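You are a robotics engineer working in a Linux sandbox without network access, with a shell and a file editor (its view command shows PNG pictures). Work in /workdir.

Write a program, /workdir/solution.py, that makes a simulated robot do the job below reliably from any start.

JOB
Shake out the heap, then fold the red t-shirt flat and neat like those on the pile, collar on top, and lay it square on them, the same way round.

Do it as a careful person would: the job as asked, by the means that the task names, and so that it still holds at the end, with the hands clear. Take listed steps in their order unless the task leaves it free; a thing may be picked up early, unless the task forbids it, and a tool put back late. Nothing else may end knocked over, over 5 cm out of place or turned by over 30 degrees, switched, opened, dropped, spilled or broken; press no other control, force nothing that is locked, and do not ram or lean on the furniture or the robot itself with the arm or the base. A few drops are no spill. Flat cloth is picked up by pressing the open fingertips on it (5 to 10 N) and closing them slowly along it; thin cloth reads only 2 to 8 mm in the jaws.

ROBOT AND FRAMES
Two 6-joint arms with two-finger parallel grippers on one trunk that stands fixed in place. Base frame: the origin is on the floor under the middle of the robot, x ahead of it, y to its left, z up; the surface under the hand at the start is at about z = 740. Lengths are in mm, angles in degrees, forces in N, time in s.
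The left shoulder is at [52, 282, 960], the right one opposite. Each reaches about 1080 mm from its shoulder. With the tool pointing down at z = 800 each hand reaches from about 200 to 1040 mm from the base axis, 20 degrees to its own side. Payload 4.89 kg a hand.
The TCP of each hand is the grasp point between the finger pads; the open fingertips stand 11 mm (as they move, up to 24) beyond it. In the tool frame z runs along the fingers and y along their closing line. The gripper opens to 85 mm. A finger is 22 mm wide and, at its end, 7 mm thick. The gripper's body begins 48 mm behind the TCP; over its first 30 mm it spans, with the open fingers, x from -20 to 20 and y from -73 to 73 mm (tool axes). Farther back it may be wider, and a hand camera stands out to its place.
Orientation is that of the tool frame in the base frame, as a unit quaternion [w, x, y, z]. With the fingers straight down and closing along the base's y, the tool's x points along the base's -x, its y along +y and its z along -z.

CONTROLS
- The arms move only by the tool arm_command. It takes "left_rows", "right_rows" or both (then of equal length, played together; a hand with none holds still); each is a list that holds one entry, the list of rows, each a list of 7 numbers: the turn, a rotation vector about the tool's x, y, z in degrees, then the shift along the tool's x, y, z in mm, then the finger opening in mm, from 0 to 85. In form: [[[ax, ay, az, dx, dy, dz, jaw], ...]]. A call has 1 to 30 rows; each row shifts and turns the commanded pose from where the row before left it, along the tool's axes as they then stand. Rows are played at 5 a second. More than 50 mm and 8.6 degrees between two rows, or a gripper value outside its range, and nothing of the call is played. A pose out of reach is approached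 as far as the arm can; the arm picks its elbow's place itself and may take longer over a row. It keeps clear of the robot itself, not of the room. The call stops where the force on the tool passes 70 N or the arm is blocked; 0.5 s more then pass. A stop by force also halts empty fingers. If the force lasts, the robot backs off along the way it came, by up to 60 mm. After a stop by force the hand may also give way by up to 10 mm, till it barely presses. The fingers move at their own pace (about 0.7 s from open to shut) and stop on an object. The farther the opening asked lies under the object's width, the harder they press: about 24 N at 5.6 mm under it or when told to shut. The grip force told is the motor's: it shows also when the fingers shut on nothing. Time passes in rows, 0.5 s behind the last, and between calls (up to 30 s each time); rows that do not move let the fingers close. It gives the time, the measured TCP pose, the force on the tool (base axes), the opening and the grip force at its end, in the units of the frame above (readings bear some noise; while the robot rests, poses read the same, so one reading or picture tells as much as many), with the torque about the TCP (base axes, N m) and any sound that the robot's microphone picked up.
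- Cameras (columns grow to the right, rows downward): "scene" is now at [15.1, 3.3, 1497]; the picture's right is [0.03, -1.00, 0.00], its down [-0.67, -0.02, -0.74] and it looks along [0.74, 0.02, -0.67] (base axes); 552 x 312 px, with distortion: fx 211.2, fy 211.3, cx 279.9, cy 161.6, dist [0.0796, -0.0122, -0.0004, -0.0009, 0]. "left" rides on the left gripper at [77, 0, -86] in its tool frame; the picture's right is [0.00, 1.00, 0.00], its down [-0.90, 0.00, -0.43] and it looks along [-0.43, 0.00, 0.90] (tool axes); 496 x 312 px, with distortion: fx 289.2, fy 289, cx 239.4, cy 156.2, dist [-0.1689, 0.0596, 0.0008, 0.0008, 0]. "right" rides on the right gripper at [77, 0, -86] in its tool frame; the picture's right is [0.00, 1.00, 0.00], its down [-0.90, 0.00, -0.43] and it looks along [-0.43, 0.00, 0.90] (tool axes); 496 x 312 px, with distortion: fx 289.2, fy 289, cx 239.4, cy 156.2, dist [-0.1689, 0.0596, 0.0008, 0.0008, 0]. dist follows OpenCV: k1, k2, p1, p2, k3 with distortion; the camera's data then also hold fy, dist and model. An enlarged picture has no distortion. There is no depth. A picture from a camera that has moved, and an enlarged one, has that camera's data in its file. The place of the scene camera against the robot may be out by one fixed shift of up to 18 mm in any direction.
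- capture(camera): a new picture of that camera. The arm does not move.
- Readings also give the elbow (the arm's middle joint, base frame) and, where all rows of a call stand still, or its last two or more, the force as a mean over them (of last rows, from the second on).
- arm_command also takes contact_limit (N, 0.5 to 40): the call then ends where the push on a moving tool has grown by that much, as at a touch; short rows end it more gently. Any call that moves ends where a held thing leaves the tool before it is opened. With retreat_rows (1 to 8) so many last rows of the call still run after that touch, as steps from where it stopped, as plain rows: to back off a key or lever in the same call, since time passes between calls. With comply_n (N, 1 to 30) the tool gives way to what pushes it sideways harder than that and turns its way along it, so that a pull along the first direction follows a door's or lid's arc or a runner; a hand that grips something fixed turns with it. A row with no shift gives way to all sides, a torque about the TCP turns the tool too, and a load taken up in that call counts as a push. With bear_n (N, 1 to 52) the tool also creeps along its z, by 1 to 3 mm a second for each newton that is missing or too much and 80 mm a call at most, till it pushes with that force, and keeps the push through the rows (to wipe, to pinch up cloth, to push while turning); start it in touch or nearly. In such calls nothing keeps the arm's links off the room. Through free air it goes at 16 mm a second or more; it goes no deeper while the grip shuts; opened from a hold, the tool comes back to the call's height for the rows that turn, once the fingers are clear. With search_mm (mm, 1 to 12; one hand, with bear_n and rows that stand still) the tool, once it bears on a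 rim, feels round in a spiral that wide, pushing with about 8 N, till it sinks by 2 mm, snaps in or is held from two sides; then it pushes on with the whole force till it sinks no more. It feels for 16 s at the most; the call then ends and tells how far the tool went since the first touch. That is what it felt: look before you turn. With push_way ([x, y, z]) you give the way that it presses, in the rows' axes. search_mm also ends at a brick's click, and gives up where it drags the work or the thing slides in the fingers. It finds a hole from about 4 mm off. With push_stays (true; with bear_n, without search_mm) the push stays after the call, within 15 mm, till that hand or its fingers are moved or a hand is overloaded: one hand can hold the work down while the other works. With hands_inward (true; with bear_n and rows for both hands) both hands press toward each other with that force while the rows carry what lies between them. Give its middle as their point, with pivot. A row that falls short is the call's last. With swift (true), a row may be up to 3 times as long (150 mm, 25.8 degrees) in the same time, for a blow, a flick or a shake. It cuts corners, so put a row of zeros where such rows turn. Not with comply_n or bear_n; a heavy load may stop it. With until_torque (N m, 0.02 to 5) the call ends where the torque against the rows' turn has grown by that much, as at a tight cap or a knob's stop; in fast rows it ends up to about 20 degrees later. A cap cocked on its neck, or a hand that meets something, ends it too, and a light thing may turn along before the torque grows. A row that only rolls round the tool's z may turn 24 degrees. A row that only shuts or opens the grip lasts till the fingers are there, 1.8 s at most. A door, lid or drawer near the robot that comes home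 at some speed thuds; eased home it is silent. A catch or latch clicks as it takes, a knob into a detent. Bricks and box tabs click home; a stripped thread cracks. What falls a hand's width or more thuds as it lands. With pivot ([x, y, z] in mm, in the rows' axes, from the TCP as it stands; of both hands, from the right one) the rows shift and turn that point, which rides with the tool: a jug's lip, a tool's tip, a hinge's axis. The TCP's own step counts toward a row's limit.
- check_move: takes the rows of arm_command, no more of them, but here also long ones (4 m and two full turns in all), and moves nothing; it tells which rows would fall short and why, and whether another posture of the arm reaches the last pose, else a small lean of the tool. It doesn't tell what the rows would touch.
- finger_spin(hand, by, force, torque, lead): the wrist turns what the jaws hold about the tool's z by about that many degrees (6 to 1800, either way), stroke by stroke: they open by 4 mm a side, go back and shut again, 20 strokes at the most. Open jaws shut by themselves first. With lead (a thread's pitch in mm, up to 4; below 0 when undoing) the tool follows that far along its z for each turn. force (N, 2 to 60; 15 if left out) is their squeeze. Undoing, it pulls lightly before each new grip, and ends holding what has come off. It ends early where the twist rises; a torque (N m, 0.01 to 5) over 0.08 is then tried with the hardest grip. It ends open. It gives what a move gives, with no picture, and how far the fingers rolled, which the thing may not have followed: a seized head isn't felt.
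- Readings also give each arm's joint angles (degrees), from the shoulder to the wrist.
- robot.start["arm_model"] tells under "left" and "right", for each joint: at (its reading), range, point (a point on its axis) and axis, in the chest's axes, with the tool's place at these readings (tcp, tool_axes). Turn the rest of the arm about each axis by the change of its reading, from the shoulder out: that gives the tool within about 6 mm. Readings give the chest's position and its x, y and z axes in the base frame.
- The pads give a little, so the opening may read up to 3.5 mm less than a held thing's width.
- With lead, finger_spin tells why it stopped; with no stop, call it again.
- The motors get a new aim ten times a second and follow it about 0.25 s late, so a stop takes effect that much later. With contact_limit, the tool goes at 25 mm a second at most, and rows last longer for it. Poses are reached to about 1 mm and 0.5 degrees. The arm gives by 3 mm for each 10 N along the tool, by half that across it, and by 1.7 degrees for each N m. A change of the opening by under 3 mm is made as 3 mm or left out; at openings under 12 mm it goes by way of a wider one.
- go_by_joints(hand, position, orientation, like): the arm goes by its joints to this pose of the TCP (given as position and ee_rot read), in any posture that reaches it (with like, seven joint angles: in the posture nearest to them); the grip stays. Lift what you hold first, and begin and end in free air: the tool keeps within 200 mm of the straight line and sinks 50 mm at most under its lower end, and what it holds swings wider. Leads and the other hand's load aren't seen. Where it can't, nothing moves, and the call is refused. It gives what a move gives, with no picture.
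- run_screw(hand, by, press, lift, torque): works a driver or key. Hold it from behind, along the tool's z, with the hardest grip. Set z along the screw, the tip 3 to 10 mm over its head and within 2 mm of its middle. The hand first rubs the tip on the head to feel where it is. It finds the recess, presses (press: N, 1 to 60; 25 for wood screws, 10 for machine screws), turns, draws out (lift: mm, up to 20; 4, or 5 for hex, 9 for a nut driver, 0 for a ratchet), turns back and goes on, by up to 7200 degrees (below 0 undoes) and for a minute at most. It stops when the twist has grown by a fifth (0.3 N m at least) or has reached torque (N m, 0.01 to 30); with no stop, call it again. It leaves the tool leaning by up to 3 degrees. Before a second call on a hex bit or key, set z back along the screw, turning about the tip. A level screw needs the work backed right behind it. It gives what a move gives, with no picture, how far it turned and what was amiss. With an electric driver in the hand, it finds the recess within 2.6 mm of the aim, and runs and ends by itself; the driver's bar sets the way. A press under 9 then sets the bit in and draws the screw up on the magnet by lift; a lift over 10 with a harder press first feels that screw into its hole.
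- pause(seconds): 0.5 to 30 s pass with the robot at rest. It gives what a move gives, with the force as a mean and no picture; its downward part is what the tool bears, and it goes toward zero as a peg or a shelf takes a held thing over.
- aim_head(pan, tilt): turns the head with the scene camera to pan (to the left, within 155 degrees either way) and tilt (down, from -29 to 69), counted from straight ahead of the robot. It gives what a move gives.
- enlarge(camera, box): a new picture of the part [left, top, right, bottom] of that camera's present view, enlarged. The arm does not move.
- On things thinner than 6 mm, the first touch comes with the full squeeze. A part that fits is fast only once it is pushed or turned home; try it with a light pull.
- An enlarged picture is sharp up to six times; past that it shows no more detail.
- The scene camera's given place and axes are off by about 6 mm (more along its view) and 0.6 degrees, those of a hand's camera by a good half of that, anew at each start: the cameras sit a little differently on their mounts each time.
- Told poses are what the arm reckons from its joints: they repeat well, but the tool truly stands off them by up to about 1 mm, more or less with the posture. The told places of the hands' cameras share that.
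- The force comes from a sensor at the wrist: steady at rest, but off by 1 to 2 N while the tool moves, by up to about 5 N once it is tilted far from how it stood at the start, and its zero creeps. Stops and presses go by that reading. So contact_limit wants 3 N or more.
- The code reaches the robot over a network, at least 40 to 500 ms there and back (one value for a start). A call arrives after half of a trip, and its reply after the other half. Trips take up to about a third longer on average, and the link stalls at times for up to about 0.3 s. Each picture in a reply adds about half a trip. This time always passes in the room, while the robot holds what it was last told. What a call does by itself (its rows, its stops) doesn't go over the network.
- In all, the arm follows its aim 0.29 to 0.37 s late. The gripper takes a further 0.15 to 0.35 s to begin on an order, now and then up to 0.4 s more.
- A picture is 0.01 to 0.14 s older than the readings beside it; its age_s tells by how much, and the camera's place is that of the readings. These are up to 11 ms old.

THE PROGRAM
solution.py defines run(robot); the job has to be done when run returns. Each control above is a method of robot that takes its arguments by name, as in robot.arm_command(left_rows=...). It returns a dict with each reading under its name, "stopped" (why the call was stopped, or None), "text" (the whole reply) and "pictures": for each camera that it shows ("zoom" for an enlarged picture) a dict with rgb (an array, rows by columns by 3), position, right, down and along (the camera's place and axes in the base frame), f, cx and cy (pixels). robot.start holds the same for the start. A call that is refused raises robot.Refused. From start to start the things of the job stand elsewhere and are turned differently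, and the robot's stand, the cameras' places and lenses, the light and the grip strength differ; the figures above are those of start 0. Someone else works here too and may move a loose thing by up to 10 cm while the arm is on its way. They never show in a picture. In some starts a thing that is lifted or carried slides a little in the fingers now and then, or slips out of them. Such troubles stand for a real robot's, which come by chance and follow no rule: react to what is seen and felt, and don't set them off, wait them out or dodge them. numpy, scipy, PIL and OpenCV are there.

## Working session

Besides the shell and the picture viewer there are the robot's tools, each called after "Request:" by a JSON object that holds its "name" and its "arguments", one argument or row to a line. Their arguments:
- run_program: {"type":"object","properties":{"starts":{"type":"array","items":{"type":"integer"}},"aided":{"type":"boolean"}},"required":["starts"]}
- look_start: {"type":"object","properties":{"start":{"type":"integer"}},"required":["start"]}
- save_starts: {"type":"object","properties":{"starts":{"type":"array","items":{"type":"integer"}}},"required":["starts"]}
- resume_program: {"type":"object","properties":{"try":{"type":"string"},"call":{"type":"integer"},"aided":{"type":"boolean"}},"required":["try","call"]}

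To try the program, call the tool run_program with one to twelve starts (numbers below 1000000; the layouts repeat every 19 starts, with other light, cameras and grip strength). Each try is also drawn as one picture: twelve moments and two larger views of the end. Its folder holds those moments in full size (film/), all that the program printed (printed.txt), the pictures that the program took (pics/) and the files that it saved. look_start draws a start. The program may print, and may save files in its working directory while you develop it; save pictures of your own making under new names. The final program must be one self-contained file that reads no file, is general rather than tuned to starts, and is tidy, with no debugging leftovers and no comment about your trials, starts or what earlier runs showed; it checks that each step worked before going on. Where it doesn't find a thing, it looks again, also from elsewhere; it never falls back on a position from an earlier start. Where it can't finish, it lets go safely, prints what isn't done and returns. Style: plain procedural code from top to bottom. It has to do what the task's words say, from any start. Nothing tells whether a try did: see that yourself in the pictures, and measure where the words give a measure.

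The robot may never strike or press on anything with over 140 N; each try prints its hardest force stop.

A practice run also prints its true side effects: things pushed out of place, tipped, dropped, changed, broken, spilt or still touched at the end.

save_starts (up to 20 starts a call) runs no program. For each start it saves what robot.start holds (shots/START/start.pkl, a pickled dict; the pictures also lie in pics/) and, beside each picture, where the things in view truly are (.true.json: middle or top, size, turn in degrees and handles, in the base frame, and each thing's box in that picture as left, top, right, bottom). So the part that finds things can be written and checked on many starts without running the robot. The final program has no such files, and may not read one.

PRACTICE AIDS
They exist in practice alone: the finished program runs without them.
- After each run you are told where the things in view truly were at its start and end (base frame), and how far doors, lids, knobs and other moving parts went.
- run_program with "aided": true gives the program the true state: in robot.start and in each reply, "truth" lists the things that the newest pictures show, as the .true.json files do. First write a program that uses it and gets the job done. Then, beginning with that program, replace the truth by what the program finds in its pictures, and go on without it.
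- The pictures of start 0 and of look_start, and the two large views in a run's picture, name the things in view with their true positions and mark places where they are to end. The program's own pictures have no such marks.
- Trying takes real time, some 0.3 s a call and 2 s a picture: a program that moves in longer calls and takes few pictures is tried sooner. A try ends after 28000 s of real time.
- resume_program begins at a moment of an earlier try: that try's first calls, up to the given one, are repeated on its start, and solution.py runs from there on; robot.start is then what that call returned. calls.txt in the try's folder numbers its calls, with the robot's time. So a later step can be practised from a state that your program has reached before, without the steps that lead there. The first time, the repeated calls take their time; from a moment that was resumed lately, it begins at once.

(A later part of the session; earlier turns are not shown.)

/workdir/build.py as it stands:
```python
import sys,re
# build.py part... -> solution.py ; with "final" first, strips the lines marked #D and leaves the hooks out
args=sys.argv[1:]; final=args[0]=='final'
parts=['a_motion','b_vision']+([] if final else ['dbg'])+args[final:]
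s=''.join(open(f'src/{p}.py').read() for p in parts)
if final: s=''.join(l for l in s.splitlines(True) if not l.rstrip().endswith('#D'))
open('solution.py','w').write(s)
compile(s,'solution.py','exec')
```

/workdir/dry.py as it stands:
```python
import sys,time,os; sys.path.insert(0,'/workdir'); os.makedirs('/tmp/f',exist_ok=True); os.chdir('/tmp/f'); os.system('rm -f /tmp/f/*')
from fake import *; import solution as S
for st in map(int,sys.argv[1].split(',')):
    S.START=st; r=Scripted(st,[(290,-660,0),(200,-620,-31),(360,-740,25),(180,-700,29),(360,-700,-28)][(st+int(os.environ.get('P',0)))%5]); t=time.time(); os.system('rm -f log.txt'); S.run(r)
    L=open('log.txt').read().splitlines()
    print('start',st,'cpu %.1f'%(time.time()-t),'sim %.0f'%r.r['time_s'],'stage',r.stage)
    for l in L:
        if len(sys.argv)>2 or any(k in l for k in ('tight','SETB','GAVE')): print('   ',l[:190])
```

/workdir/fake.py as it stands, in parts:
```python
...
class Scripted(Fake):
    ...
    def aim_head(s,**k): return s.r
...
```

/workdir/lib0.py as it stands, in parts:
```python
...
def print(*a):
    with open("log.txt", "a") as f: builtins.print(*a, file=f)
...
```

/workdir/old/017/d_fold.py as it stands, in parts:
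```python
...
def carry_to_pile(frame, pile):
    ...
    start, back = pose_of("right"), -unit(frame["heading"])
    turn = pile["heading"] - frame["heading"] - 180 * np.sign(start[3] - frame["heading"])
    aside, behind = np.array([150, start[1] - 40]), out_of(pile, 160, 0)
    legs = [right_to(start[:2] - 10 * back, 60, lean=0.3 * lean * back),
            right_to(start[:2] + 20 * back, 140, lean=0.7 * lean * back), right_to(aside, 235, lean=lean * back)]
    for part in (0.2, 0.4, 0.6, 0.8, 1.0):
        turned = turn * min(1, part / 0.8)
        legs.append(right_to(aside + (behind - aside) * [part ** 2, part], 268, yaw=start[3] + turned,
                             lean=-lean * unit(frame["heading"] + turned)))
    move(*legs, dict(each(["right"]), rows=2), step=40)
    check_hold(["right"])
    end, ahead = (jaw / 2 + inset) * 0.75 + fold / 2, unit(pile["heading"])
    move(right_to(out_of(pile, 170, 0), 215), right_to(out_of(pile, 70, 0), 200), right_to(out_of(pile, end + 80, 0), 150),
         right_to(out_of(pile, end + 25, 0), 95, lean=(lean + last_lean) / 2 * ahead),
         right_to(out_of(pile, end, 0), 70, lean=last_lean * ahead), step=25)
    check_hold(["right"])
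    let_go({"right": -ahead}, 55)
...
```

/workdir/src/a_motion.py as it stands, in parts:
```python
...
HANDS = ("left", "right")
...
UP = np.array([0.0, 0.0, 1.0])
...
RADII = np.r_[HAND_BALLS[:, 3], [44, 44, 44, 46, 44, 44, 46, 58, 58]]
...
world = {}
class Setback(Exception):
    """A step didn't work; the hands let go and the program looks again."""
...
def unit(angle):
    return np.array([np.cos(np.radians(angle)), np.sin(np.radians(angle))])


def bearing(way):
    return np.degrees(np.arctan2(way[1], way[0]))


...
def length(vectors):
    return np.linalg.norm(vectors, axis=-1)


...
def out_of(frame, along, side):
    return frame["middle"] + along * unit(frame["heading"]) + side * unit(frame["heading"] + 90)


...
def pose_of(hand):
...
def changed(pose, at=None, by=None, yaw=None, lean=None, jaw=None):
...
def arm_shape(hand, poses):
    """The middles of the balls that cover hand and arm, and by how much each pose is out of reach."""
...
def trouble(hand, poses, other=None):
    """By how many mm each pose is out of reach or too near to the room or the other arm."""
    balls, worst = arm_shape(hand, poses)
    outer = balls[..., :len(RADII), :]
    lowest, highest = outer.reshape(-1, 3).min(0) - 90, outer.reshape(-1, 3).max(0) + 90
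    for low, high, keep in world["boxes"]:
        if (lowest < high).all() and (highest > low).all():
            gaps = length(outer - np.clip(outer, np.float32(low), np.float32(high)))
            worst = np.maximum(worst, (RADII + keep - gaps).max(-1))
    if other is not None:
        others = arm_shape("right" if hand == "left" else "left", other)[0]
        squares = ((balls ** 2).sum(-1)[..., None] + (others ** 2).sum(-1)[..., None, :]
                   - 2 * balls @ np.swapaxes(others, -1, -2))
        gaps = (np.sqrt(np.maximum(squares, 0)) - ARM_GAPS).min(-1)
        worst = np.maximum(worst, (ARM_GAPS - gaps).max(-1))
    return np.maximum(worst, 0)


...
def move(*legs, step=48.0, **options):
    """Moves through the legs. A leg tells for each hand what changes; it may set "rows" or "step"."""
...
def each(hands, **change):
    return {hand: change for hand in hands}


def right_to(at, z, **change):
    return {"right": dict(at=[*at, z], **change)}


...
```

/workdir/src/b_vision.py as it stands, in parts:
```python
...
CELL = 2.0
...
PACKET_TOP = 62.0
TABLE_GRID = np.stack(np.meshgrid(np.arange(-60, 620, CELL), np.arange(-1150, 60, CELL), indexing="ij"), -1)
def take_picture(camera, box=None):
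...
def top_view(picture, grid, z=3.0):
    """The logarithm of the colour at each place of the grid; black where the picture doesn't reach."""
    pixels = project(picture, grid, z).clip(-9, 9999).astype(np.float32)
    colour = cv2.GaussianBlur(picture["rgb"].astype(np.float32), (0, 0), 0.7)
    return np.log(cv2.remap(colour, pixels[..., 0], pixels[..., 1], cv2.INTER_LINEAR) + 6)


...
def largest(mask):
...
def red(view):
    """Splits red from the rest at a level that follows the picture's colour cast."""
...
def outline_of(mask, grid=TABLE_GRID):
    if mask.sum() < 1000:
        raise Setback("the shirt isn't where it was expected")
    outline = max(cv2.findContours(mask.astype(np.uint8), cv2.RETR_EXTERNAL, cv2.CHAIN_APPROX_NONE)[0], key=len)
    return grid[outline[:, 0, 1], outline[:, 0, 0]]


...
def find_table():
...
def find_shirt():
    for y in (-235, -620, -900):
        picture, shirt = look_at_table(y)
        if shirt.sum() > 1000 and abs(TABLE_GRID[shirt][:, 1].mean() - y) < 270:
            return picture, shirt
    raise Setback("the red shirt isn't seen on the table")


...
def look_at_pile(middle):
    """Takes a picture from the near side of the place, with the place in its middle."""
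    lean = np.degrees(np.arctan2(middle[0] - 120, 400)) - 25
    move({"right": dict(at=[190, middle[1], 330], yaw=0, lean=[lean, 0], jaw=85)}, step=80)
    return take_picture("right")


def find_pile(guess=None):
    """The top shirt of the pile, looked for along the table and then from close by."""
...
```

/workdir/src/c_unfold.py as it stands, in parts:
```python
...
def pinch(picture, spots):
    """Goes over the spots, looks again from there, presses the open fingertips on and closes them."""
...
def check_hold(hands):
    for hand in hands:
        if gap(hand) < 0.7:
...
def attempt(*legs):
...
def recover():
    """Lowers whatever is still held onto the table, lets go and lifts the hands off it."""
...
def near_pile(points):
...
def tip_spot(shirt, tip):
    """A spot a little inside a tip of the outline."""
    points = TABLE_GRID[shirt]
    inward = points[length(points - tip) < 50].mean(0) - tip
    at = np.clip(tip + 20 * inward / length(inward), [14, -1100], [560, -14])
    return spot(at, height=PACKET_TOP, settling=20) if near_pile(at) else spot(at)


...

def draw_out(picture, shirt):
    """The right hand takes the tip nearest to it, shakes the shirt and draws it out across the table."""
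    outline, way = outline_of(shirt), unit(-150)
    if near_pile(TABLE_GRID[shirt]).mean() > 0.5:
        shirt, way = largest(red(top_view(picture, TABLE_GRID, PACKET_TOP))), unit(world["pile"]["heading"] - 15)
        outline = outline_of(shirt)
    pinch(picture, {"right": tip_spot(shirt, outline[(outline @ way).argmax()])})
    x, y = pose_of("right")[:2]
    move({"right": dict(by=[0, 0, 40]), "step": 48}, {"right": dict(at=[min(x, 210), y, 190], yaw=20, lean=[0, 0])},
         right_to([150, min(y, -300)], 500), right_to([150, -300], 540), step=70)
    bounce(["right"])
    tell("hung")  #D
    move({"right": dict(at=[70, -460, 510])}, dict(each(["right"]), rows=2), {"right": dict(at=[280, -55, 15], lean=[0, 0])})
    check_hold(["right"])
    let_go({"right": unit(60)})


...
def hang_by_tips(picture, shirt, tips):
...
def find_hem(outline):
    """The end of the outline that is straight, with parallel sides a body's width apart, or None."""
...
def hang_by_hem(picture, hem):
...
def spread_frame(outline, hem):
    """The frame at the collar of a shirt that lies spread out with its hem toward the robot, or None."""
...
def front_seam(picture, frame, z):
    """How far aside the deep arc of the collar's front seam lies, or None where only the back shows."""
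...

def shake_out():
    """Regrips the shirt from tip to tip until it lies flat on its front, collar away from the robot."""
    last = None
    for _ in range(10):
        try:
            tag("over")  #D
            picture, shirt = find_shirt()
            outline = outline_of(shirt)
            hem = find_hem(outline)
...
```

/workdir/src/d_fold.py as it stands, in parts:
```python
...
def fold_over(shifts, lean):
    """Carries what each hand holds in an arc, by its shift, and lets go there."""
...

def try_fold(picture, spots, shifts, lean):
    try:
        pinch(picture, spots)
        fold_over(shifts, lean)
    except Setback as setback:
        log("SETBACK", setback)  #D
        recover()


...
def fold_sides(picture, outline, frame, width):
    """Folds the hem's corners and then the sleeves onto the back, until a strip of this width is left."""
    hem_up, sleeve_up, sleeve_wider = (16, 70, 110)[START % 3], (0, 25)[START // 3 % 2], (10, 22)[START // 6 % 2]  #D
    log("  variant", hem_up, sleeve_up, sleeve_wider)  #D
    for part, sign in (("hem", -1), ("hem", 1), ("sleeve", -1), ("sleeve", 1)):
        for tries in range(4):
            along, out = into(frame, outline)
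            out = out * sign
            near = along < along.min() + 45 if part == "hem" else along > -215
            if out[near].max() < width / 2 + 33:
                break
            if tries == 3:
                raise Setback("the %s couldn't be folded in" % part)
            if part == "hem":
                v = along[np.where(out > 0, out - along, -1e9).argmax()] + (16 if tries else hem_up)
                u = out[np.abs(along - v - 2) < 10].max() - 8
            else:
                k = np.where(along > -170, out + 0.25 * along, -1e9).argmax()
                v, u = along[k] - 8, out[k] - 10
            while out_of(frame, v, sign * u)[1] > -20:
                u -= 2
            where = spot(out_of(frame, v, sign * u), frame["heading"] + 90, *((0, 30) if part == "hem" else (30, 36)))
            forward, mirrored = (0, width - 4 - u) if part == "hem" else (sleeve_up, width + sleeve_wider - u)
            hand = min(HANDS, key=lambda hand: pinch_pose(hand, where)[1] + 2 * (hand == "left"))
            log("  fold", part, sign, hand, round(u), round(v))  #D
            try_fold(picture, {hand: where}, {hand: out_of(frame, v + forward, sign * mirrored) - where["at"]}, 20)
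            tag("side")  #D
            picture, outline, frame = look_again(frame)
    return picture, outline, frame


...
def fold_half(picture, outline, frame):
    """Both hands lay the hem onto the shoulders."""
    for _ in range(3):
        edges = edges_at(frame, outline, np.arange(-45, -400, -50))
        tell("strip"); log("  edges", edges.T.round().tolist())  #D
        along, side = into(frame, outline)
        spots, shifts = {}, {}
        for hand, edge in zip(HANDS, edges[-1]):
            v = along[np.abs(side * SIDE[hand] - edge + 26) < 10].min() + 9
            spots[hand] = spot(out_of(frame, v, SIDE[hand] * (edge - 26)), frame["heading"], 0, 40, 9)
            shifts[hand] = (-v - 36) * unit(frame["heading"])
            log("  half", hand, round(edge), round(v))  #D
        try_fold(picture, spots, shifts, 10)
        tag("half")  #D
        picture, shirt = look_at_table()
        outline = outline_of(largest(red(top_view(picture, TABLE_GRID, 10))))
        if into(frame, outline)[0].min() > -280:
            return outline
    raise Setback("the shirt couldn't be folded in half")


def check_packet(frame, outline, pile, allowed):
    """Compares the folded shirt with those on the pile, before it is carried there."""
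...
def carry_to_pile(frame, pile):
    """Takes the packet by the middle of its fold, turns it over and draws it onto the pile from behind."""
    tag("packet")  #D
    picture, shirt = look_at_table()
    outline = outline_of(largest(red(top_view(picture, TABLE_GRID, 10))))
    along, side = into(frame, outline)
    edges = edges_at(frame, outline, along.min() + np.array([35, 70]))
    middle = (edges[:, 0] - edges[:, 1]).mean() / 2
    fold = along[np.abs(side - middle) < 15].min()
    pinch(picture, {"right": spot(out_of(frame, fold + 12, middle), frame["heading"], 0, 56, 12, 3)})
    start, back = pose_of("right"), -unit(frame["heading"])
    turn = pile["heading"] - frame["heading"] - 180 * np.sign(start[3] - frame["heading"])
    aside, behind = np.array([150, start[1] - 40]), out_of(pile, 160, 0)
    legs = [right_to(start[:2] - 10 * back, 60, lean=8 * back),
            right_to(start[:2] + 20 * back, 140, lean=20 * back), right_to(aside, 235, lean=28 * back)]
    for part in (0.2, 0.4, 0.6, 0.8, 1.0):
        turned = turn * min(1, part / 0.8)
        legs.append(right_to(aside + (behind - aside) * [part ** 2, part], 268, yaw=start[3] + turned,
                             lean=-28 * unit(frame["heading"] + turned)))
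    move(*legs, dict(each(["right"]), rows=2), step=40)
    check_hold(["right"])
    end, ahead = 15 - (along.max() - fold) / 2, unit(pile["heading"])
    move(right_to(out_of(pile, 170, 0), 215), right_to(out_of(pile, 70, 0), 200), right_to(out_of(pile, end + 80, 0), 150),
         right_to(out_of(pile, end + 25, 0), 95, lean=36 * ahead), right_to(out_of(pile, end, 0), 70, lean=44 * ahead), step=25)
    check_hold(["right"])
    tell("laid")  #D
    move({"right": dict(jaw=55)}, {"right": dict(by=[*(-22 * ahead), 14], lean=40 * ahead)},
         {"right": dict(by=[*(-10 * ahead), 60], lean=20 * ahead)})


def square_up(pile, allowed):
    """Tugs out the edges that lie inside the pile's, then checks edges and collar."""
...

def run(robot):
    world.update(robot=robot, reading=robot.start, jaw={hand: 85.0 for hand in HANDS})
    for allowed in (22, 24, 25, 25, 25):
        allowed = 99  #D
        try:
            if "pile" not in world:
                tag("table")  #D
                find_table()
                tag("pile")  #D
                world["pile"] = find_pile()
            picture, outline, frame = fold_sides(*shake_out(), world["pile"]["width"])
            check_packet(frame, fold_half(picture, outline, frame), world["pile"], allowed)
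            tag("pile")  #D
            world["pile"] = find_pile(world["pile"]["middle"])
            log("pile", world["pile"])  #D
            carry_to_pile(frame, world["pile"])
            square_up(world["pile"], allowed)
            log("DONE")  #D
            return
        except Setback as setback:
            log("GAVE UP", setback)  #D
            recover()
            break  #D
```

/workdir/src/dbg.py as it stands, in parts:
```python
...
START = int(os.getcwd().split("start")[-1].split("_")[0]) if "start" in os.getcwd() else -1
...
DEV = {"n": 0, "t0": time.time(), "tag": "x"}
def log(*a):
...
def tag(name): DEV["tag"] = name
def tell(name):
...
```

```bash
cd /workdir; python - <<'E'
def sub(path, a, b):
    s=open(path).read(); assert s.count(a)==1,(path,a,s.count(a)); open(path,'w').write(s.replace(a,b))
A,B,C,D='src/a_motion.py','src/b_vision.py','src/c_unfold.py','src/d_fold.py'
sub(A,'''    """By how many mm each pose is out of reach or too near to the room or the other arm."""
    balls, worst = arm_shape(hand, poses)
    outer =''','''    """By how many mm each pose is out of reach or too near to the room, its own shoulder or the other arm."""
    balls, worst = arm_shape(hand, poses)
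    own = length(balls[..., 4:9, None, :] - balls[..., None, 17:20, :]).min(-1)
    worst = np.maximum(worst, (RADII[4:9] + 105 - own).max(-1))
    outer =''')
sub(C,'''    """A spot a little inside a tip of the outline."""
    points = TABLE_GRID[shirt]
    inward = points[length(points - tip) < 50].mean(0) - tip
    at = np.clip(tip + 20 * inward / length(inward), [14, -1100], [560, -14])
''','''    """A spot a little inside a tip of the outline, with room for both fingertips on the cloth."""
    points = TABLE_GRID[shirt]
    inward = points[length(points - tip) < 50].mean(0) - tip
    room = CELL * cv2.distanceTransform(shirt.astype(np.uint8), cv2.DIST_L2, 5)[shirt]
    away = length(points - tip - 20 * inward / length(inward))
    at = np.clip(points[(away + 10 * (14 - room).clip(0)).argmin()], [14, -1100], [560, -14])
''')
sub(C,'''def draw_out(picture, shirt):
    """The right hand takes the tip nearest to it, shakes the shirt and draws it out across the table."""
    outline, way = outline_of(shirt), unit(-150)
    if near_pile(TABLE_GRID[shirt]).mean() > 0.5:
        shirt, way = largest(red(top_view(picture, TABLE_GRID, PACKET_TOP))), unit(world["pile"]["heading"] - 15)
        outline = outline_of(shirt)
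    pinch(picture, {"right": tip_spot(shirt, outline[(outline @ way).argmax()])})
''','''def draw_out(picture, shirt, way):
    """The right hand takes the tip that points this way, shakes the shirt and draws it out across the table."""
    if near_pile(TABLE_GRID[shirt]).mean() > 0.5:
        shirt = largest(red(top_view(picture, TABLE_GRID, PACKET_TOP)))
    outline = outline_of(shirt)
    pinch(picture, {"right": tip_spot(shirt, outline[(outline @ unit(way)).argmax()])})
''')
s=open(C).read()
i=s.index('def shake_out')
s=s[:i]+'''def shake_out(way):
    """Regrips the shirt from tip to tip until it lies flat on its front, collar away from the robot."""
    hung, setbacks = False, 0
    for _ in range(14):
        try:
            tag("over")  #D
            picture, shirt = find_shirt()
            outline = outline_of(shirt)
            hem = find_hem(outline)
            frame = spread_frame(outline, hem)
            apart = length(outline[::3, None] - outline[::3])
            ends = outline[::3][list(np.unravel_index(apart.argmax(), apart.shape))]
            tell("look"); log("last", "tips" if hung else None, "area", shirt.sum() * 4, "long", apart.max().round(), "hem", hem and (hem["heading"], round(hem["length"]), round(hem["width"]), round(hem["fault"], 1)))  #D
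            was_hung, hung = hung, False
            if frame and front_seam(picture, frame, 3) is None:
                return picture, outline, frame
            if frame or setbacks > 1 or outline[:, 1].min() < -560:
                draw_out(picture, shirt, way + 100 * setbacks)
            elif hem and (abs(hem["heading"]) < 60 or abs(hem["heading"]) > 145):
                hang_by_hem(picture, hem)
            elif was_hung:
                far, *held = outline[(outline @ unit(np.array([0, 120, -120]))).argmax(0)]
                hang_by_tips(picture, shirt, [far, max(held, key=lambda end: length(end - far))])
                hung = True
            elif apart.max() > 405 and abs(ends[0, 1] - ends[1, 1]) > 220:
                hang_by_tips(picture, shirt, ends)
                hung = True
            else:
                draw_out(picture, shirt, way + 100 * setbacks)
            setbacks, way = 0, -150
        except Setback as setback:
            log("SETBACK", setback)  #D
            setbacks += 1
            recover()
    raise Setback("the shirt couldn't be laid out flat")
'''
open(C,'w').write(s)
sub(D,'''def try_fold(picture, spots, shifts, lean):
    try:
        pinch(picture, spots)
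        fold_over(shifts, lean)
    except Setback as setback:
        log("SETBACK", setback)  #D
        recover()
''','''def try_pinch(picture, spots):
    try:
        pinch(picture, spots)
    except Setback as setback:
        log("SETBACK", setback)  #D
        recover()
        return False
    return True
''')
sub(D,'''    hem_up, sleeve_up, sleeve_wider = (16, 70, 110)[START % 3], (0, 25)[START // 3 % 2], (10, 22)[START // 6 % 2]  #D
    log("  variant", hem_up, sleeve_up, sleeve_wider)  #D
''','')
sub(D,'+ (16 if tries else hem_up)','+ 16')
sub(D,'(0, width - 4 - u) if part == "hem" else (sleeve_up, width + sleeve_wider - u)','(0, width - u) if part == "hem" else (15, width + 12 - u)')
sub(D,'''            try_fold(picture, {hand: where}, {hand: out_of(frame, v + forward, sign * mirrored) - where["at"]}, 20)
''','''            if try_pinch(picture, {hand: where}):
                fold_over({hand: out_of(frame, v + forward, sign * mirrored) - where["at"]}, 20)
''')
sub(D,'''        try_fold(picture, spots, shifts, 10)
''','''        if try_pinch(picture, spots):
            fold_over(shifts, 10)
''')
sub(D,'''    legs = [right_to(start[:2] - 10 * back, 60, lean=8 * back),
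            right_to(start[:2] + 20 * back, 140, lean=20 * back), right_to(aside, 235, lean=28 * back)]''',
'''    lean = (22, 34)[(START + DEV["round"]) % 2]; log("  variant", lean)  #D
    legs = [right_to(start[:2] - 10 * back, 60, lean=0.3 * lean * back),
            right_to(start[:2] + 20 * back, 140, lean=0.7 * lean * back), right_to(aside, 235, lean=lean * back)]''')
sub(D,'lean=-28 * unit(','lean=-lean * unit(')
sub(D,'''    move(right_to(out_of(pile, 170, 0), 215), right_to(out_of(pile, 70, 0), 200), right_to(out_of(pile, end + 80, 0), 150),
         right_to(out_of(pile, end + 25, 0), 95, lean=36 * ahead), right_to(out_of(pile, end, 0), 70, lean=44 * ahead), step=25)
    check_hold(["right"])
    tell("laid")  #D
    move({"right": dict(jaw=55)}, {"right": dict(by=[*(-22 * ahead), 14], lean=40 * ahead)},
         {"right": dict(by=[*(-10 * ahead), 60], lean=20 * ahead)})
''','''    for last in range(44, 0, -4):
        if not trouble("right", changed(pose_of("right"), at=[*out_of(pile, end - 10, 0), 75], lean=last * ahead)[None]):
            break
    move(right_to(out_of(pile, 170, 0), 215), right_to(out_of(pile, 70, 0), 200), right_to(out_of(pile, end + 80, 0), 150),
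         right_to(out_of(pile, end + 25, 0), 95, lean=(lean + last) / 2 * ahead),
         right_to(out_of(pile, end, 0), 70, lean=last * ahead), step=25)
    check_hold(["right"])
    tell("laid")  #D
    move({"right": dict(jaw=55)}, {"right": dict(by=[*(-22 * ahead), 14], lean=0.85 * last * ahead)},
         {"right": dict(by=[*(-10 * ahead), 60], lean=0.4 * last * ahead)})


def smooth(pile):
    """Sets the shut fingertips on the chest and spreads them."""
    tag("end"); look_at_pile(pile["middle"])  #D
    at = out_of(pile, pile["length"] / 2 - 70, 0)
    move(right_to(at, 130, yaw=pile["heading"], lean=[0, 0], jaw=0), right_to(at, 76), step=70)
    move(dict(each(["right"]), rows=6), dict(each(["right"], jaw=85), rows=5), bear_n=3)
    tell("smoothed")  #D
    move({"right": dict(by=[0, 0, 70])})
''')
s=open(D).read()
i=s.index('def run(')
s=s[:i]+'''def run(robot):
    world.update(robot=robot, reading=robot.start, jaw={hand: 85.0 for hand in HANDS})
    way = -150
    for allowed in (22, 24, 25, 25, 25):
        allowed = 99; DEV["round"] = DEV.get("round", -1) + 1  #D
        try:
            if "pile" not in world:
                tag("table")  #D
                find_table()
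                tag("pile")  #D
                world["pile"] = find_pile()
            picture, outline, frame = fold_sides(*shake_out(way), world["pile"]["width"])
            way = frame["heading"] - 15
            check_packet(frame, fold_half(picture, outline, frame), world["pile"], allowed)
            if START % 4 == 0 and not DEV["round"]: raise Setback("forced")  #D
            tag("pile")  #D
            world["pile"] = pile = find_pile(world["pile"]["middle"])
            log("pile", pile)  #D
            way = pile["heading"] - 15
            carry_to_pile(frame, pile)
            smooth(pile)
            square_up(pile, allowed)
            log("DONE")  #D
            side_view(pile)  #D
            if DEV["round"] == 0: raise Setback("forced")  #D
            return
        except Setback as setback:
            log("GAVE UP", setback)  #D
            recover()
            if DEV["round"] == 1: break  #D
'''
open(D,'w').write(s)
open('src/dbg.py','a').write('''def side_view(pile):
    attempt({"right": dict(at=[120, pile["middle"][1] - 330, 250], lean=[0, 0])})
    c = world["corner"]; m = np.r_[pile["middle"], 60] + c - [15, 0, 1497]
    world["robot"].aim_head(pan=float(bearing(m)), tilt=float(np.degrees(np.arctan2(-m[2], length(m[:2])))))
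    tag("scene"); take_picture("scene", [276 - 46, 156 - 30, 276 + 46, 156 + 30])
''')
E
python build.py c_unfold d_fold; python dry.py 1,2,5,9,10,15,6,11 | cut -c1-150 | grep -v "GAVE UP the \(collar\|shirt couldn\)" | head -60
```

```text
Traceback (most recent call last):
  File "/workdir/dry.py", line 4, in <module>
    S.START=st; r=Scripted(st,[(290,-660,0),(200,-620,-31),(360,-740,25),(180,-700,29),(360,-700,-28)][(st+int(os.environ.get('P',0)))%5]); t=time.time(); os.system('rm -f log.txt'); S.run(r)
                                                                                                                                                                                       ~~~~~^^^
  File "/workdir/solution.py", line 969, in run
    picture, outline, frame = fold_sides(*shake_out(way), world["pile"]["width"])
                                          ~~~~~~~~~^^^^^
  File "/workdir/solution.py", line 732, in shake_out
    picture, shirt = find_shirt()
                     ~~~~~~~~~~^^
  File "/workdir/solution.py", line 402, in find_shirt
    picture, shirt = look_at_table(y)
                     ~~~~~~~~~~~~~^^^
  File "/workdir/solution.py", line 396, in look_at_table
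    picture = take_picture("right")
  File "/workdir/solution.py", line 289, in take_picture
    reply = ask("capture", camera=camera)
  File "/workdir/solution.py", line 198, in ask
    return getattr(world["robot"], control)(**arguments)
           ~~~~~~~~~~~~~~~~~~~~~~~~~~~~~~~~^^^^^^^^^^^^^
  File "/workdir/fake.py", line 57, in capture
    paint([(0,0),(596,0),(596,-1200),(0,-1200)],0,(225,185,130)); paint(s.shapes[s.stage],3,(220,95,80))
                                                                        ~~~~~~~~^^^^^^^^^
IndexError: list index out of range
```

```bash
cd /workdir; sed -i 's/paint(s.shapes\[s.stage\],3/paint(s.shapes[min(s.stage,len(s.shapes)-1)],3/' fake.py; cat > dry.py <<'E'
import sys,time,os; sys.path.insert(0,'/workdir'); os.makedirs('/tmp/f',exist_ok=True); os.chdir('/tmp/f'); os.system('rm -f /tmp/f/*')
from fake import *; import solution as S
class End(BaseException): pass
fs=S.front_seam
def seam(p,f,z):
    fs(p,f,z); return 0 if z>10 else None
S.front_seam=seam
lg=S.log
def log(*a):
    lg(*a)
    if a[0]=='GAVE UP': raise End
S.log=log
for st in map(int,sys.argv[1].split(',')):
    S.START=st if st%4 else st+1; S.world.clear(); S.DEV.pop('round',0); r=Scripted(st,[(290,-660,0),(200,-620,-31),(360,-740,25),(180,-700,29),(360,-700,-28),(226,-679,15)][(st+int(os.environ.get('P',0)))%6]); t=time.time(); os.system('rm -f log.txt')
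    try: S.run(r)
    except End: pass
    L=open('log.txt').read().splitlines()
    print('start',st,'cpu %.1f'%(time.time()-t),'sim %.0f'%r.r['time_s'],'stage',r.stage,[l.split(' r ')[1].split('F')[0] for l in L if 'laid' in l][-1:])
    for l in L:
        if len(sys.argv)>2 or any(k in l for k in ('tight','SETB','GAVE','attempt')) and 'forced' not in l: print('   ',l[:190])
E
python dry.py 1,2,5,9,10,15,6,11,16; P=2 python dry.py 9,2,7,5,10;  P=4 python dry.py 9,2,7,5,10
```

```text
start 1 cpu 4.3 sim 199 stage 12 ['[ 128 -575   70 -121   38  -23] ']
start 2 cpu 5.1 sim 198 stage 12 ['[ 282 -778   70  -65   40   19] ']
start 5 cpu 4.2 sim 206 stage 13 ['[ 142 -701   70  -75   43   11] ']
start 9 cpu 4.0 sim 207 stage 13 ['[ 104 -744   70  -61    7    4] ']
start 10 cpu 4.6 sim 211 stage 13 ['[ 284 -659   70 -118   39  -21] ']
start 15 cpu 3.9 sim 204 stage 13 ['[ 107 -743   70  -61   38   21] ']
start 6 cpu 3.4 sim 199 stage 12 ['[ 206 -662   70  -90   44    0] ']
start 11 cpu 4.0 sim 206 stage 13 ['[ 145 -700   70  -75   43   11] ']
start 16 cpu 3.4 sim 207 stage 13 ['[ 286 -661   70 -118   39  -21] ']
start 9 cpu 3.7 sim 207 stage 13 ['[ 142 -703   70  -75    4    1] ']
start 2 cpu 4.0 sim 209 stage 13 ['[ 284 -661   70 -118   39  -21] ']
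start 7 cpu 3.6 sim 206 stage 13 ['[ 104 -744   70  -61   38   21] ']
start 5 cpu 3.5 sim 199 stage 12 ['[ 126 -575   70 -121   21  -12] ']
start 10 cpu 3.5 sim 198 stage 12 ['[ 205 -660   70  -90   44    0] ']
start 9 cpu 4.4 sim 209 stage 13 ['[ 126 -577   70 -121   -6   -2] ']
start 2 cpu 3.5 sim 196 stage 12 ['[ 205 -662   70  -90   24    0] ']
start 7 cpu 3.6 sim 207 stage 13 ['[ 142 -703   70  -75   39   10] ']
start 5 cpu 3.5 sim 206 stage 13 ['[ 104 -742   70  -61   39   21] ']
start 10 cpu 3.7 sim 200 stage 12 ['[ 282 -776   70  -65   40   19] ']
```

```bash
cd /workdir; cat > /tmp/t6.py <<'E'
import sys; sys.path.insert(0,'/workdir')
import os; os.chdir('/tmp')
import solution as S, numpy as np
c=np.array([205,187,740.]); S.world.update(corner=c,boxes=S.ROOM+[(np.array([-200,-520,0])-c,np.array([120,520,950])-c,0)])
h=14
for yaw in (-76,104):
  print('yaw',yaw,'rows: lean ahead; columns: lean to the left -20..30; reach short / own gap')
  for a in range(0,50,8):
    row=[]
    for b in range(-20,31,10):
        p=np.r_[136,-703,72,yaw,a*S.unit(h)+b*S.unit(h+90),0][None]
        B,sh=S.arm_shape('right',p); g=(S.length(B[0,4:9,None]-B[0,None,17:20]).min(-1)-S.RADII[4:9]-54).min()
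        row.append('%4d/%4d'%(max(sh[0],0),g))
    print(a,' '.join(row))
E
python /tmp/t6.py; grep -h "pile {" runs/01[5678]*/log.txt | wc -l; for d in runs/01[5678]*; do s=${d##*start}; echo "$((s%19)) $(grep -m1 corner $d/log.txt | cut -d']' -f2-) $(grep -m1 'pile {' $d/log.txt | grep -oE '\-?[0-9]+\.[0-9]?' | sed -n '2,4p' | tr '\n' ' ')"; done | sort -n | awk '!s[$1]++'
```

```text
yaw -76 rows: lean ahead; columns: lean to the left -20..30; reach short / own gap
0   22/ 134    0/ 125    0/ 121    0/ 125    0/ 134    0/ 148
8   61/  95   32/  95    0/  92    0/  98    0/ 109    0/ 126
16  101/  54   66/  62   29/  61    0/  70    0/  84    0/ 103
24  131/  19   94/  27   54/  30   13/  42    0/  60    0/  81
32  201/ -65  130/   0   77/   3   32/  17    0/  38    0/  62
40  204/ -82  163/ -53   95/  -8   46/   0    4/  19    0/  45
48  195/ -66  180/ -80  100/ -12   55/  -7   13/   8    0/  33
yaw 104 rows: lean ahead; columns: lean to the left -20..30; reach short / own gap
0   22/ 134    0/ 136    0/ 139    0/ 149    0/ 162    0/ 179
8   61/  95   32/ 105    0/ 109    0/ 121    1/ 137   12/ 156
16  101/  54   66/  68   29/  77   14/  92   24/ 112   33/ 134
24  131/  19   94/  28   54/  42   43/  63   38/  87   32/ 112
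32  201/ -65  130/ -11   77/  10   32/  36    9/  64    6/  92
40  204/ -82  163/ -53   95/ -14   46/  13    4/  45    0/  75
48  195/ -66  180/ -80  100/ -20   55/   0   13/  31    0/  63
22
1  
5  corner [ 254. -110.  740.] 263.7 -677.9 6.0 
6  corner [ 300. -154.  740.] 289.3 -614.2 18.5 
7  corner [252.  94. 740.] 283.3 -656.3 21.7 
8  corner [310.  38. 740.] 228.4 -616.9 -22.8 
9  corner [204. 182. 740.] 226.5 -678.7 14.7 
10  corner [ 250. -106.  740.] 
11  corner [ 356. -106.  740.] 259.7 -721.3 -3.7 
12  corner [248.  86. 740.] 262.3 -611. -30.4 
13  corner [256.  86. 740.] 291.5 -717.6 -13.0 
14  corner [296.  44. 740.] 
15  corner [310. 138. 740.] 263.3 -632.5 -12.9 
16  corner [302. 234. 740.] 319.7 -696. -11.3 
17  corner [308.  42. 740.] 233.4 -715.3 21.2 
18  corner [300. 138. 740.] 312.8 -632.5 -7.6 
```

```bash
cd /workdir; python - <<'E'
def sub(path, a, b):
    s=open(path).read(); assert s.count(a)==1,(path,a,s.count(a)); open(path,'w').write(s.replace(a,b))
sub('src/d_fold.py','''    for last in range(44, 0, -4):
        if not''','''    for last in range(44, 0, -4):
        if DEV["round"] == 0: break  #D
        if not''')
E
python build.py c_unfold d_fold; P=2 python dry.py 9;  P=4 python dry.py 9,2,5
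```

```text
start 9 cpu 4.3 sim 207 stage 13 ['[ 142 -703   70  -75   16   20] ']
start 9 cpu 4.0 sim 209 stage 13 ['[ 126 -577   70 -121   11  -41] ']
start 2 cpu 3.3 sim 196 stage 12 ['[ 205 -662   70  -90   26    9] ']
start 5 cpu 3.8 sim 206 stage 13 ['[ 104 -742   70  -61   39   21] ']
```

Request:
{"name": "run_program", "arguments": {
  "starts": [66,85,48,52,60,38,39,59,42,62,49,69],
  "aided": true
}}

```text
start 66: the program ran to its end; ended at 692 s after 307 calls; force stops 0; side effects: none; picture: runs/019_start66/film.png
truly, at the start (base frame, mm): red t-shirt middle [712.0, 34.0, 772.0], its own corners (two of the hem, then the upper outer ends) [[703.0, 112.0, 741.0], [716.0, 40.0, 741.0], [617.0, -22.0, 741.0], [784.0, 93.0, 741.0]], the middle of its top edge [695.0, -51.0, 745.0], 20% lying open; door middle [714.0, 649.0, 999.0], turned to 0.0 degrees (shut 0.0, open 100.0); light switch rocker middle [784.0, 0.0, 1193.0], turned to 7.0 degrees (shut -7.0, open 7.0)
truly, at the end (base frame, mm): red t-shirt middle [406.0, -78.0, 753.0], its own corners (two of the hem, then the upper outer ends) [[323.0, -63.0, 753.0], [488.0, 164.0, 750.0], [367.0, -149.0, 759.0], [268.0, -191.0, 745.0]], the middle of its top edge [311.0, -200.0, 747.0], 39% lying open; door middle [714.0, 649.0, 999.0], turned to 0.0 degrees (shut 0.0, open 100.0)
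truly, parts that move: door turns from 0 (shut) to 100 (open) degrees: 0 at the start, 0 to 0 on the way, 0 at the end; light switch rocker turns from -7 (shut) to 7 (open) degrees: 7 at the start, 7 to 7 on the way, 7 at the end

start 85: the program ran to its end; ended at 665 s after 315 calls; force stops 0; side effects: none; picture: runs/019_start85/film.png
truly, at the start (base frame, mm): red t-shirt middle [712.0, 34.0, 772.0], its own corners (two of the hem, then the upper outer ends) [[703.0, 112.0, 741.0], [716.0, 40.0, 741.0], [617.0, -22.0, 741.0], [784.0, 93.0, 741.0]], the middle of its top edge [695.0, -51.0, 745.0], 20% lying open; light switch rocker middle [784.0, 0.0, 1193.0], turned to 7.0 degrees (shut -7.0, open 7.0); door middle [714.0, 649.0, 999.0], turned to 0.0 degrees (shut 0.0, open 100.0)
truly, at the end (base frame, mm): red t-shirt middle [429.0, -16.0, 744.0], its own corners (two of the hem, then the upper outer ends) [[277.0, -244.0, 754.0], [259.0, 63.0, 755.0], [499.0, 153.0, 752.0], [608.0, -189.0, 749.0]], the middle of its top edge [609.0, 57.0, 742.0], 86% lying open; folded blue t-shirt middle [437.0, -493.0, 779.0], turned -77.0 degrees; folded yellow t-shirt middle [447.0, -480.0, 758.0], turned -79.0 degrees; white laundry board middle [440.0, -487.0, 744.0], turned -78.0 degrees
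truly, parts that move: light switch rocker turns from -7 (shut) to 7 (open) degrees: 7 at the start, 7 to 7 on the way, 7 at the end; door turns from 0 (shut) to 100 (open) degrees: 0 at the start, 0 to 0 on the way, 0 at the end

start 48: the program ran to its end; ended at 667 s after 293 calls; force stops 0; side effects: none; picture: runs/019_start48/film.png
truly, at the start (base frame, mm): red t-shirt middle [706.0, -274.0, 772.0], its own corners (two of the hem, then the upper outer ends) [[734.0, -200.0, 741.0], [712.0, -270.0, 741.0], [596.0, -279.0, 741.0], [799.0, -255.0, 741.0]], the middle of its top edge [652.0, -342.0, 745.0], 21% lying open; door middle [764.0, 350.0, 999.0], turned to 0.0 degrees (shut 0.0, open 100.0); light switch rocker middle [834.0, -300.0, 1193.0], turned to 7.0 degrees (shut -7.0, open 7.0)
truly, at the end (base frame, mm): red t-shirt middle [510.0, -339.0, 745.0], its own corners (two of the hem, then the upper outer ends) [[286.0, -223.0, 742.0], [325.0, -526.0, 743.0], [635.0, -483.0, 741.0], [592.0, -170.0, 741.0]], the middle of its top edge [707.0, -311.0, 742.0], 89% lying open
truly, parts that move: door turns from 0 (shut) to 100 (open) degrees: 0 at the start, 0 to 0 on the way, 0 at the end; light switch rocker turns from -7 (shut) to 7 (open) degrees: 7 at the start, 7 to 7 on the way, 7 at the end

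start 52: the program ran to its end; ended at 696 s after 283 calls; force stops 0; side effects: none; picture: runs/019_start52/film.png
truly, at the start (base frame, mm): red t-shirt middle [821.0, -106.0, 772.0], its own corners (two of the hem, then the upper outer ends) [[828.0, -27.0, 741.0], [827.0, -100.0, 741.0], [719.0, -143.0, 741.0], [885.0, -63.0, 744.0]], the middle of its top edge [789.0, -187.0, 745.0], 20% lying open; door middle [814.0, 499.0, 999.0], turned to 0.0 degrees (shut 0.0, open 100.0); folded blue t-shirt middle [536.0, -601.0, 779.0], turned -92.0 degrees; folded yellow t-shirt middle [546.0, -600.0, 758.0], turned -95.0 degrees; white laundry board middle [541.0, -597.0, 744.0], turned -94.0 degrees
truly, at the end (base frame, mm): red t-shirt middle [544.0, -244.0, 748.0], its own corners (two of the hem, then the upper outer ends) [[329.0, -82.0, 743.0], [458.0, -347.0, 754.0], [657.0, -349.0, 770.0], [624.0, -68.0, 741.0]], the middle of its top edge [720.0, -272.0, 742.0], 72% lying open; folded blue t-shirt middle [536.0, -601.0, 779.0], turned -92.0 degrees; folded yellow t-shirt middle [546.0, -600.0, 758.0], turned -95.0 degrees; white laundry board middle [541.0, -597.0, 744.0], turned -94.0 degrees
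truly, parts that move: door turns from 0 (shut) to 100 (open) degrees: 0 at the start, 0 to 0 on the way, 0 at the end; light switch rocker turns from -7 (shut) to 7 (open) degrees: 7 at the start, 7 to 7 on the way, 7 at the end

start 60: the program ran to its end; ended at 502 s after 235 calls; force stops 0; side effects: none; picture: runs/019_start60/film.png
truly, at the start (base frame, mm): red t-shirt middle [822.0, -139.0, 772.0], its own corners (two of the hem, then the upper outer ends) [[833.0, -61.0, 741.0], [828.0, -133.0, 741.0], [718.0, -171.0, 741.0], [890.0, -103.0, 746.0]], the middle of its top edge [786.0, -218.0, 745.0], 19% lying open; door middle [814.0, 449.0, 999.0], turned to 0.0 degrees (shut 0.0, open 100.0); light switch rocker middle [884.0, -200.0, 1193.0], turned to 7.0 degrees (shut -7.0, open 7.0)
truly, at the end (base frame, mm): red t-shirt middle [618.0, -661.0, 803.0], its own corners (two of the hem, then the upper outer ends) [[731.0, -584.0, 788.0], [695.0, -736.0, 795.0], [605.0, -648.0, 812.0], [724.0, -574.0, 750.0]], the middle of its top edge [721.0, -709.0, 805.0], 27% lying open; mug middle [170.0, -1060.0, 847.0], turned 110.0 degrees; green water bowl middle [80.0, -1180.0, 828.0], turned 90.0 degrees
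truly, parts that move: door turns from 0 (shut) to 100 (open) degrees: 0 at the start, 0 to 0 on the way, 0 at the end; light switch rocker turns from -7 (shut) to 7 (open) degrees: 7 at the start, 7 to 7 on the way, 7 at the end

start 38: the program ran to its end; ended at 620 s after 277 calls; force stops 0; side effects: none; picture: runs/019_start38/film.png
truly, at the start (base frame, mm): red t-shirt middle [818.0, 15.0, 772.0], its own corners (two of the hem, then the upper outer ends) [[806.0, 93.0, 741.0], [821.0, 22.0, 741.0], [725.0, -44.0, 741.0], [885.0, 75.0, 741.0]], the middle of its top edge [804.0, -71.0, 745.0], 20% lying open; door middle [814.0, 599.0, 999.0], turned to 0.0 degrees (shut 0.0, open 100.0); light switch rocker middle [884.0, -50.0, 1193.0], turned to 7.0 degrees (shut -7.0, open 7.0)
truly, at the end (base frame, mm): red t-shirt middle [646.0, -540.0, 805.0], its own corners (two of the hem, then the upper outer ends) [[691.0, -446.0, 800.0], [713.0, -516.0, 792.0], [798.0, -551.0, 764.0], [637.0, -557.0, 796.0]], the middle of its top edge [730.0, -499.0, 813.0], 26% lying open; mug middle [170.0, -910.0, 847.0], turned 110.0 degrees; green water bowl middle [80.0, -1030.0, 828.0], turned 90.0 degrees
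truly, parts that move: door turns from 0 (shut) to 100 (open) degrees: 0 at the start, 0 to 0 on the way, 0 at the end; light switch rocker turns from -7 (shut) to 7 (open) degrees: 7 at the start, 7 to 7 on the way, 7 at the end

start 39: the program ran to its end; ended at 775 s after 299 calls; force stops 0; side effects: none; picture: runs/019_start39/film.png
truly, at the start (base frame, mm): red t-shirt middle [793.0, -241.0, 772.0], its own corners (two of the hem, then the upper outer ends) [[798.0, -162.0, 741.0], [797.0, -235.0, 741.0], [689.0, -278.0, 741.0], [876.0, -196.0, 741.0]], the middle of its top edge [760.0, -322.0, 745.0], 20% lying open; light switch rocker middle [934.0, -300.0, 1193.0], turned to 7.0 degrees (shut -7.0, open 7.0); door middle [864.0, 349.0, 999.0], turned to 0.0 degrees (shut 0.0, open 100.0)
truly, at the end (base frame, mm): red t-shirt middle [615.0, -335.0, 745.0], its own corners (two of the hem, then the upper outer ends) [[379.0, -212.0, 742.0], [430.0, -520.0, 751.0], [734.0, -476.0, 747.0], [691.0, -148.0, 742.0]], the middle of its top edge [811.0, -304.0, 742.0], 92% lying open; folded blue t-shirt middle [536.0, -793.0, 779.0], turned -63.0 degrees; folded yellow t-shirt middle [543.0, -789.0, 758.0], turned -65.0 degrees; white laundry board middle [539.0, -786.0, 744.0], turned -64.0 degrees
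truly, parts that move: light switch rocker turns from -7 (shut) to 7 (open) degrees: 7 at the start, 7 to 7 on the way, 7 at the end; door turns from 0 (shut) to 100 (open) degrees: 0 at the start, 0 to 0 on the way, 0 at the end

start 59: the program ran to its end; ended at 666 s after 285 calls; force stops 0; side effects: none; picture: runs/019_start59/film.png
truly, at the start (base frame, mm): red t-shirt middle [774.0, 45.0, 772.0], its own corners (two of the hem, then the upper outer ends) [[771.0, 123.0, 741.0], [780.0, 51.0, 741.0], [678.0, -6.0, 741.0], [842.0, 95.0, 741.0]], the middle of its top edge [754.0, -41.0, 745.0], 19% lying open; door middle [764.0, 649.0, 999.0], turned to 0.0 degrees (shut 0.0, open 100.0); folded blue t-shirt middle [519.0, -454.0, 779.0], turned -83.0 degrees; folded yellow t-shirt middle [531.0, -445.0, 758.0], turned -85.0 degrees; light switch rocker middle [834.0, 0.0, 1193.0], turned to 7.0 degrees (shut -7.0, open 7.0); white laundry board middle [524.0, -449.0, 744.0], turned -84.0 degrees
truly, at the end (base frame, mm): red t-shirt middle [393.0, -77.0, 749.0], its own corners (two of the hem, then the upper outer ends) [[564.0, 44.0, 743.0], [303.0, 149.0, 757.0], [494.0, -50.0, 741.0], [471.0, -281.0, 746.0]], the middle of its top edge [329.0, -252.0, 742.0], 53% lying open; folded blue t-shirt middle [524.0, -458.0, 779.0], turned -83.0 degrees; folded yellow t-shirt middle [535.0, -449.0, 758.0], turned -86.0 degrees; white laundry board middle [525.0, -450.0, 744.0], turned -84.0 degrees
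truly, parts that move: door turns from 0 (shut) to 100 (open) degrees: 0 at the start, 0 to 0 on the way, 0 at the end; light switch rocker turns from -7 (shut) to 7 (open) degrees: 7 at the start, 7 to 7 on the way, 7 at the end

start 42: the program ran to its end; ended at 673 s after 302 calls; force stops 0; side effects: none; picture: runs/019_start42/film.png
truly, at the start (base frame, mm): red t-shirt middle [827.0, -165.0, 773.0], its own corners (two of the hem, then the upper outer ends) [[828.0, -86.0, 741.0], [833.0, -159.0, 741.0], [728.0, -210.0, 741.0], [894.0, -118.0, 747.0]], the middle of its top edge [801.0, -249.0, 745.0], 19% lying open; light switch rocker middle [884.0, -200.0, 1193.0], turned to 7.0 degrees (shut -7.0, open 7.0); folded blue t-shirt middle [473.0, -663.0, 779.0], turned -105.0 degrees; folded yellow t-shirt middle [483.0, -663.0, 758.0], turned -108.0 degrees; white laundry board middle [479.0, -660.0, 744.0], turned -106.0 degrees
truly, at the end (base frame, mm): red t-shirt middle [563.0, -258.0, 744.0], its own corners (two of the hem, then the upper outer ends) [[324.0, -121.0, 750.0], [388.0, -422.0, 741.0], [669.0, -396.0, 741.0], [685.0, -86.0, 752.0]], the middle of its top edge [758.0, -237.0, 742.0], 90% lying open; folded blue t-shirt middle [473.0, -663.0, 779.0], turned -105.0 degrees; folded yellow t-shirt middle [483.0, -663.0, 758.0], turned -108.0 degrees; white laundry board middle [479.0, -660.0, 744.0], turned -106.0 degrees
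truly, parts that move: light switch rocker turns from -7 (shut) to 7 (open) degrees: 7 at the start, 7 to 7 on the way, 7 at the end

start 62: the program ran to its end; ended at 592 s after 273 calls; force stops 0; side effects: none; picture: runs/019_start62/film.png
truly, at the start (base frame, mm): red t-shirt middle [750.0, -167.0, 771.0], its own corners (two of the hem, then the upper outer ends) [[776.0, -96.0, 733.0], [755.0, -163.0, 741.0], [639.0, -177.0, 741.0], [839.0, -145.0, 742.0]], the middle of its top edge [697.0, -237.0, 745.0], 20% lying open; door middle [764.0, 350.0, 999.0], turned to 0.0 degrees (shut 0.0, open 100.0); light switch rocker middle [834.0, -300.0, 1193.0], turned to 7.0 degrees (shut -7.0, open 7.0); folded blue t-shirt middle [524.0, -785.0, 779.0], turned -85.0 degrees; folded yellow t-shirt middle [536.0, -777.0, 758.0], turned -88.0 degrees
truly, at the end (base frame, mm): red t-shirt middle [479.0, -325.0, 757.0], its own corners (two of the hem, then the upper outer ends) [[429.0, -516.0, 742.0], [514.0, -380.0, 742.0], [529.0, -202.0, 767.0], [335.0, -454.0, 746.0]], the middle of its top edge [440.0, -236.0, 742.0], 40% lying open; light switch rocker middle [834.0, -300.0, 1193.0], turned to 7.0 degrees (shut -7.0, open 7.0)
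truly, parts that move: door turns from 0 (shut) to 100 (open) degrees: 0 at the start, 0 to 0 on the way, 0 at the end; light switch rocker turns from -7 (shut) to 7 (open) degrees: 7 at the start, 7 to 7 on the way, 7 at the end

start 49: the program ran to its end; ended at 590 s after 262 calls; force stops 0; side effects: none; picture: runs/019_start49/film.png
truly, at the start (base frame, mm): red t-shirt middle [776.0, -238.0, 772.0], its own corners (two of the hem, then the upper outer ends) [[745.0, -165.0, 741.0], [777.0, -230.0, 741.0], [699.0, -317.0, 741.0], [830.0, -160.0, 741.0]], the middle of its top edge [782.0, -324.0, 745.0], 21% lying open; light switch rocker middle [934.0, -300.0, 1193.0], turned to 7.0 degrees (shut -7.0, open 7.0); door middle [864.0, 349.0, 999.0], turned to 0.0 degrees (shut 0.0, open 100.0)
truly, at the end (base frame, mm): red t-shirt middle [597.0, -840.0, 807.0], its own corners (two of the hem, then the upper outer ends) [[697.0, -809.0, 791.0], [693.0, -880.0, 796.0], [582.0, -832.0, 800.0], [601.0, -883.0, 809.0]], the middle of its top edge [722.0, -850.0, 792.0], 25% lying open; mug middle [220.0, -1160.0, 847.0], turned 110.0 degrees; green water bowl middle [130.0, -1280.0, 828.0], turned 90.0 degrees; folded blue t-shirt middle [620.0, -833.0, 779.0], turned -93.0 degrees
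truly, parts that move: light switch rocker turns from -7 (shut) to 7 (open) degrees: 7 at the start, 7 to 7 on the way, 7 at the end; door turns from 0 (shut) to 100 (open) degrees: 0 at the start, 0 to 0 on the way, 0 at the end

start 69: the program ran to its end; ended at 611 s after 273 calls; force stops 0; side effects: none; picture: runs/019_start69/film.png
truly, at the start (base frame, mm): red t-shirt middle [700.0, -41.0, 772.0], its own corners (two of the hem, then the upper outer ends) [[723.0, 35.0, 741.0], [705.0, -36.0, 741.0], [590.0, -53.0, 741.0], [791.0, -16.0, 741.0]], the middle of its top edge [649.0, -112.0, 745.0], 21% lying open; door middle [764.0, 549.0, 999.0], turned to 0.0 degrees (shut 0.0, open 100.0); light switch rocker middle [834.0, -100.0, 1193.0], turned to 7.0 degrees (shut -7.0, open 7.0)
truly, at the end (base frame, mm): red t-shirt middle [488.0, -83.0, 759.0], its own corners (two of the hem, then the upper outer ends) [[413.0, -233.0, 742.0], [447.0, -231.0, 742.0], [482.0, -173.0, 752.0], [503.0, -41.0, 774.0]], the middle of its top edge [557.0, 8.0, 781.0], 27% lying open; light switch rocker middle [834.0, -100.0, 1193.0], turned to 7.0 degrees (shut -7.0, open 7.0)
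truly, parts that move: door turns from 0 (shut) to 100 (open) degrees: 0 at the start, 0 to 0 on the way, 0 at the end; light switch rocker turns from -7 (shut) to 7 (open) degrees: 7 at the start, 7 to 7 on the way, 7 at the end
```

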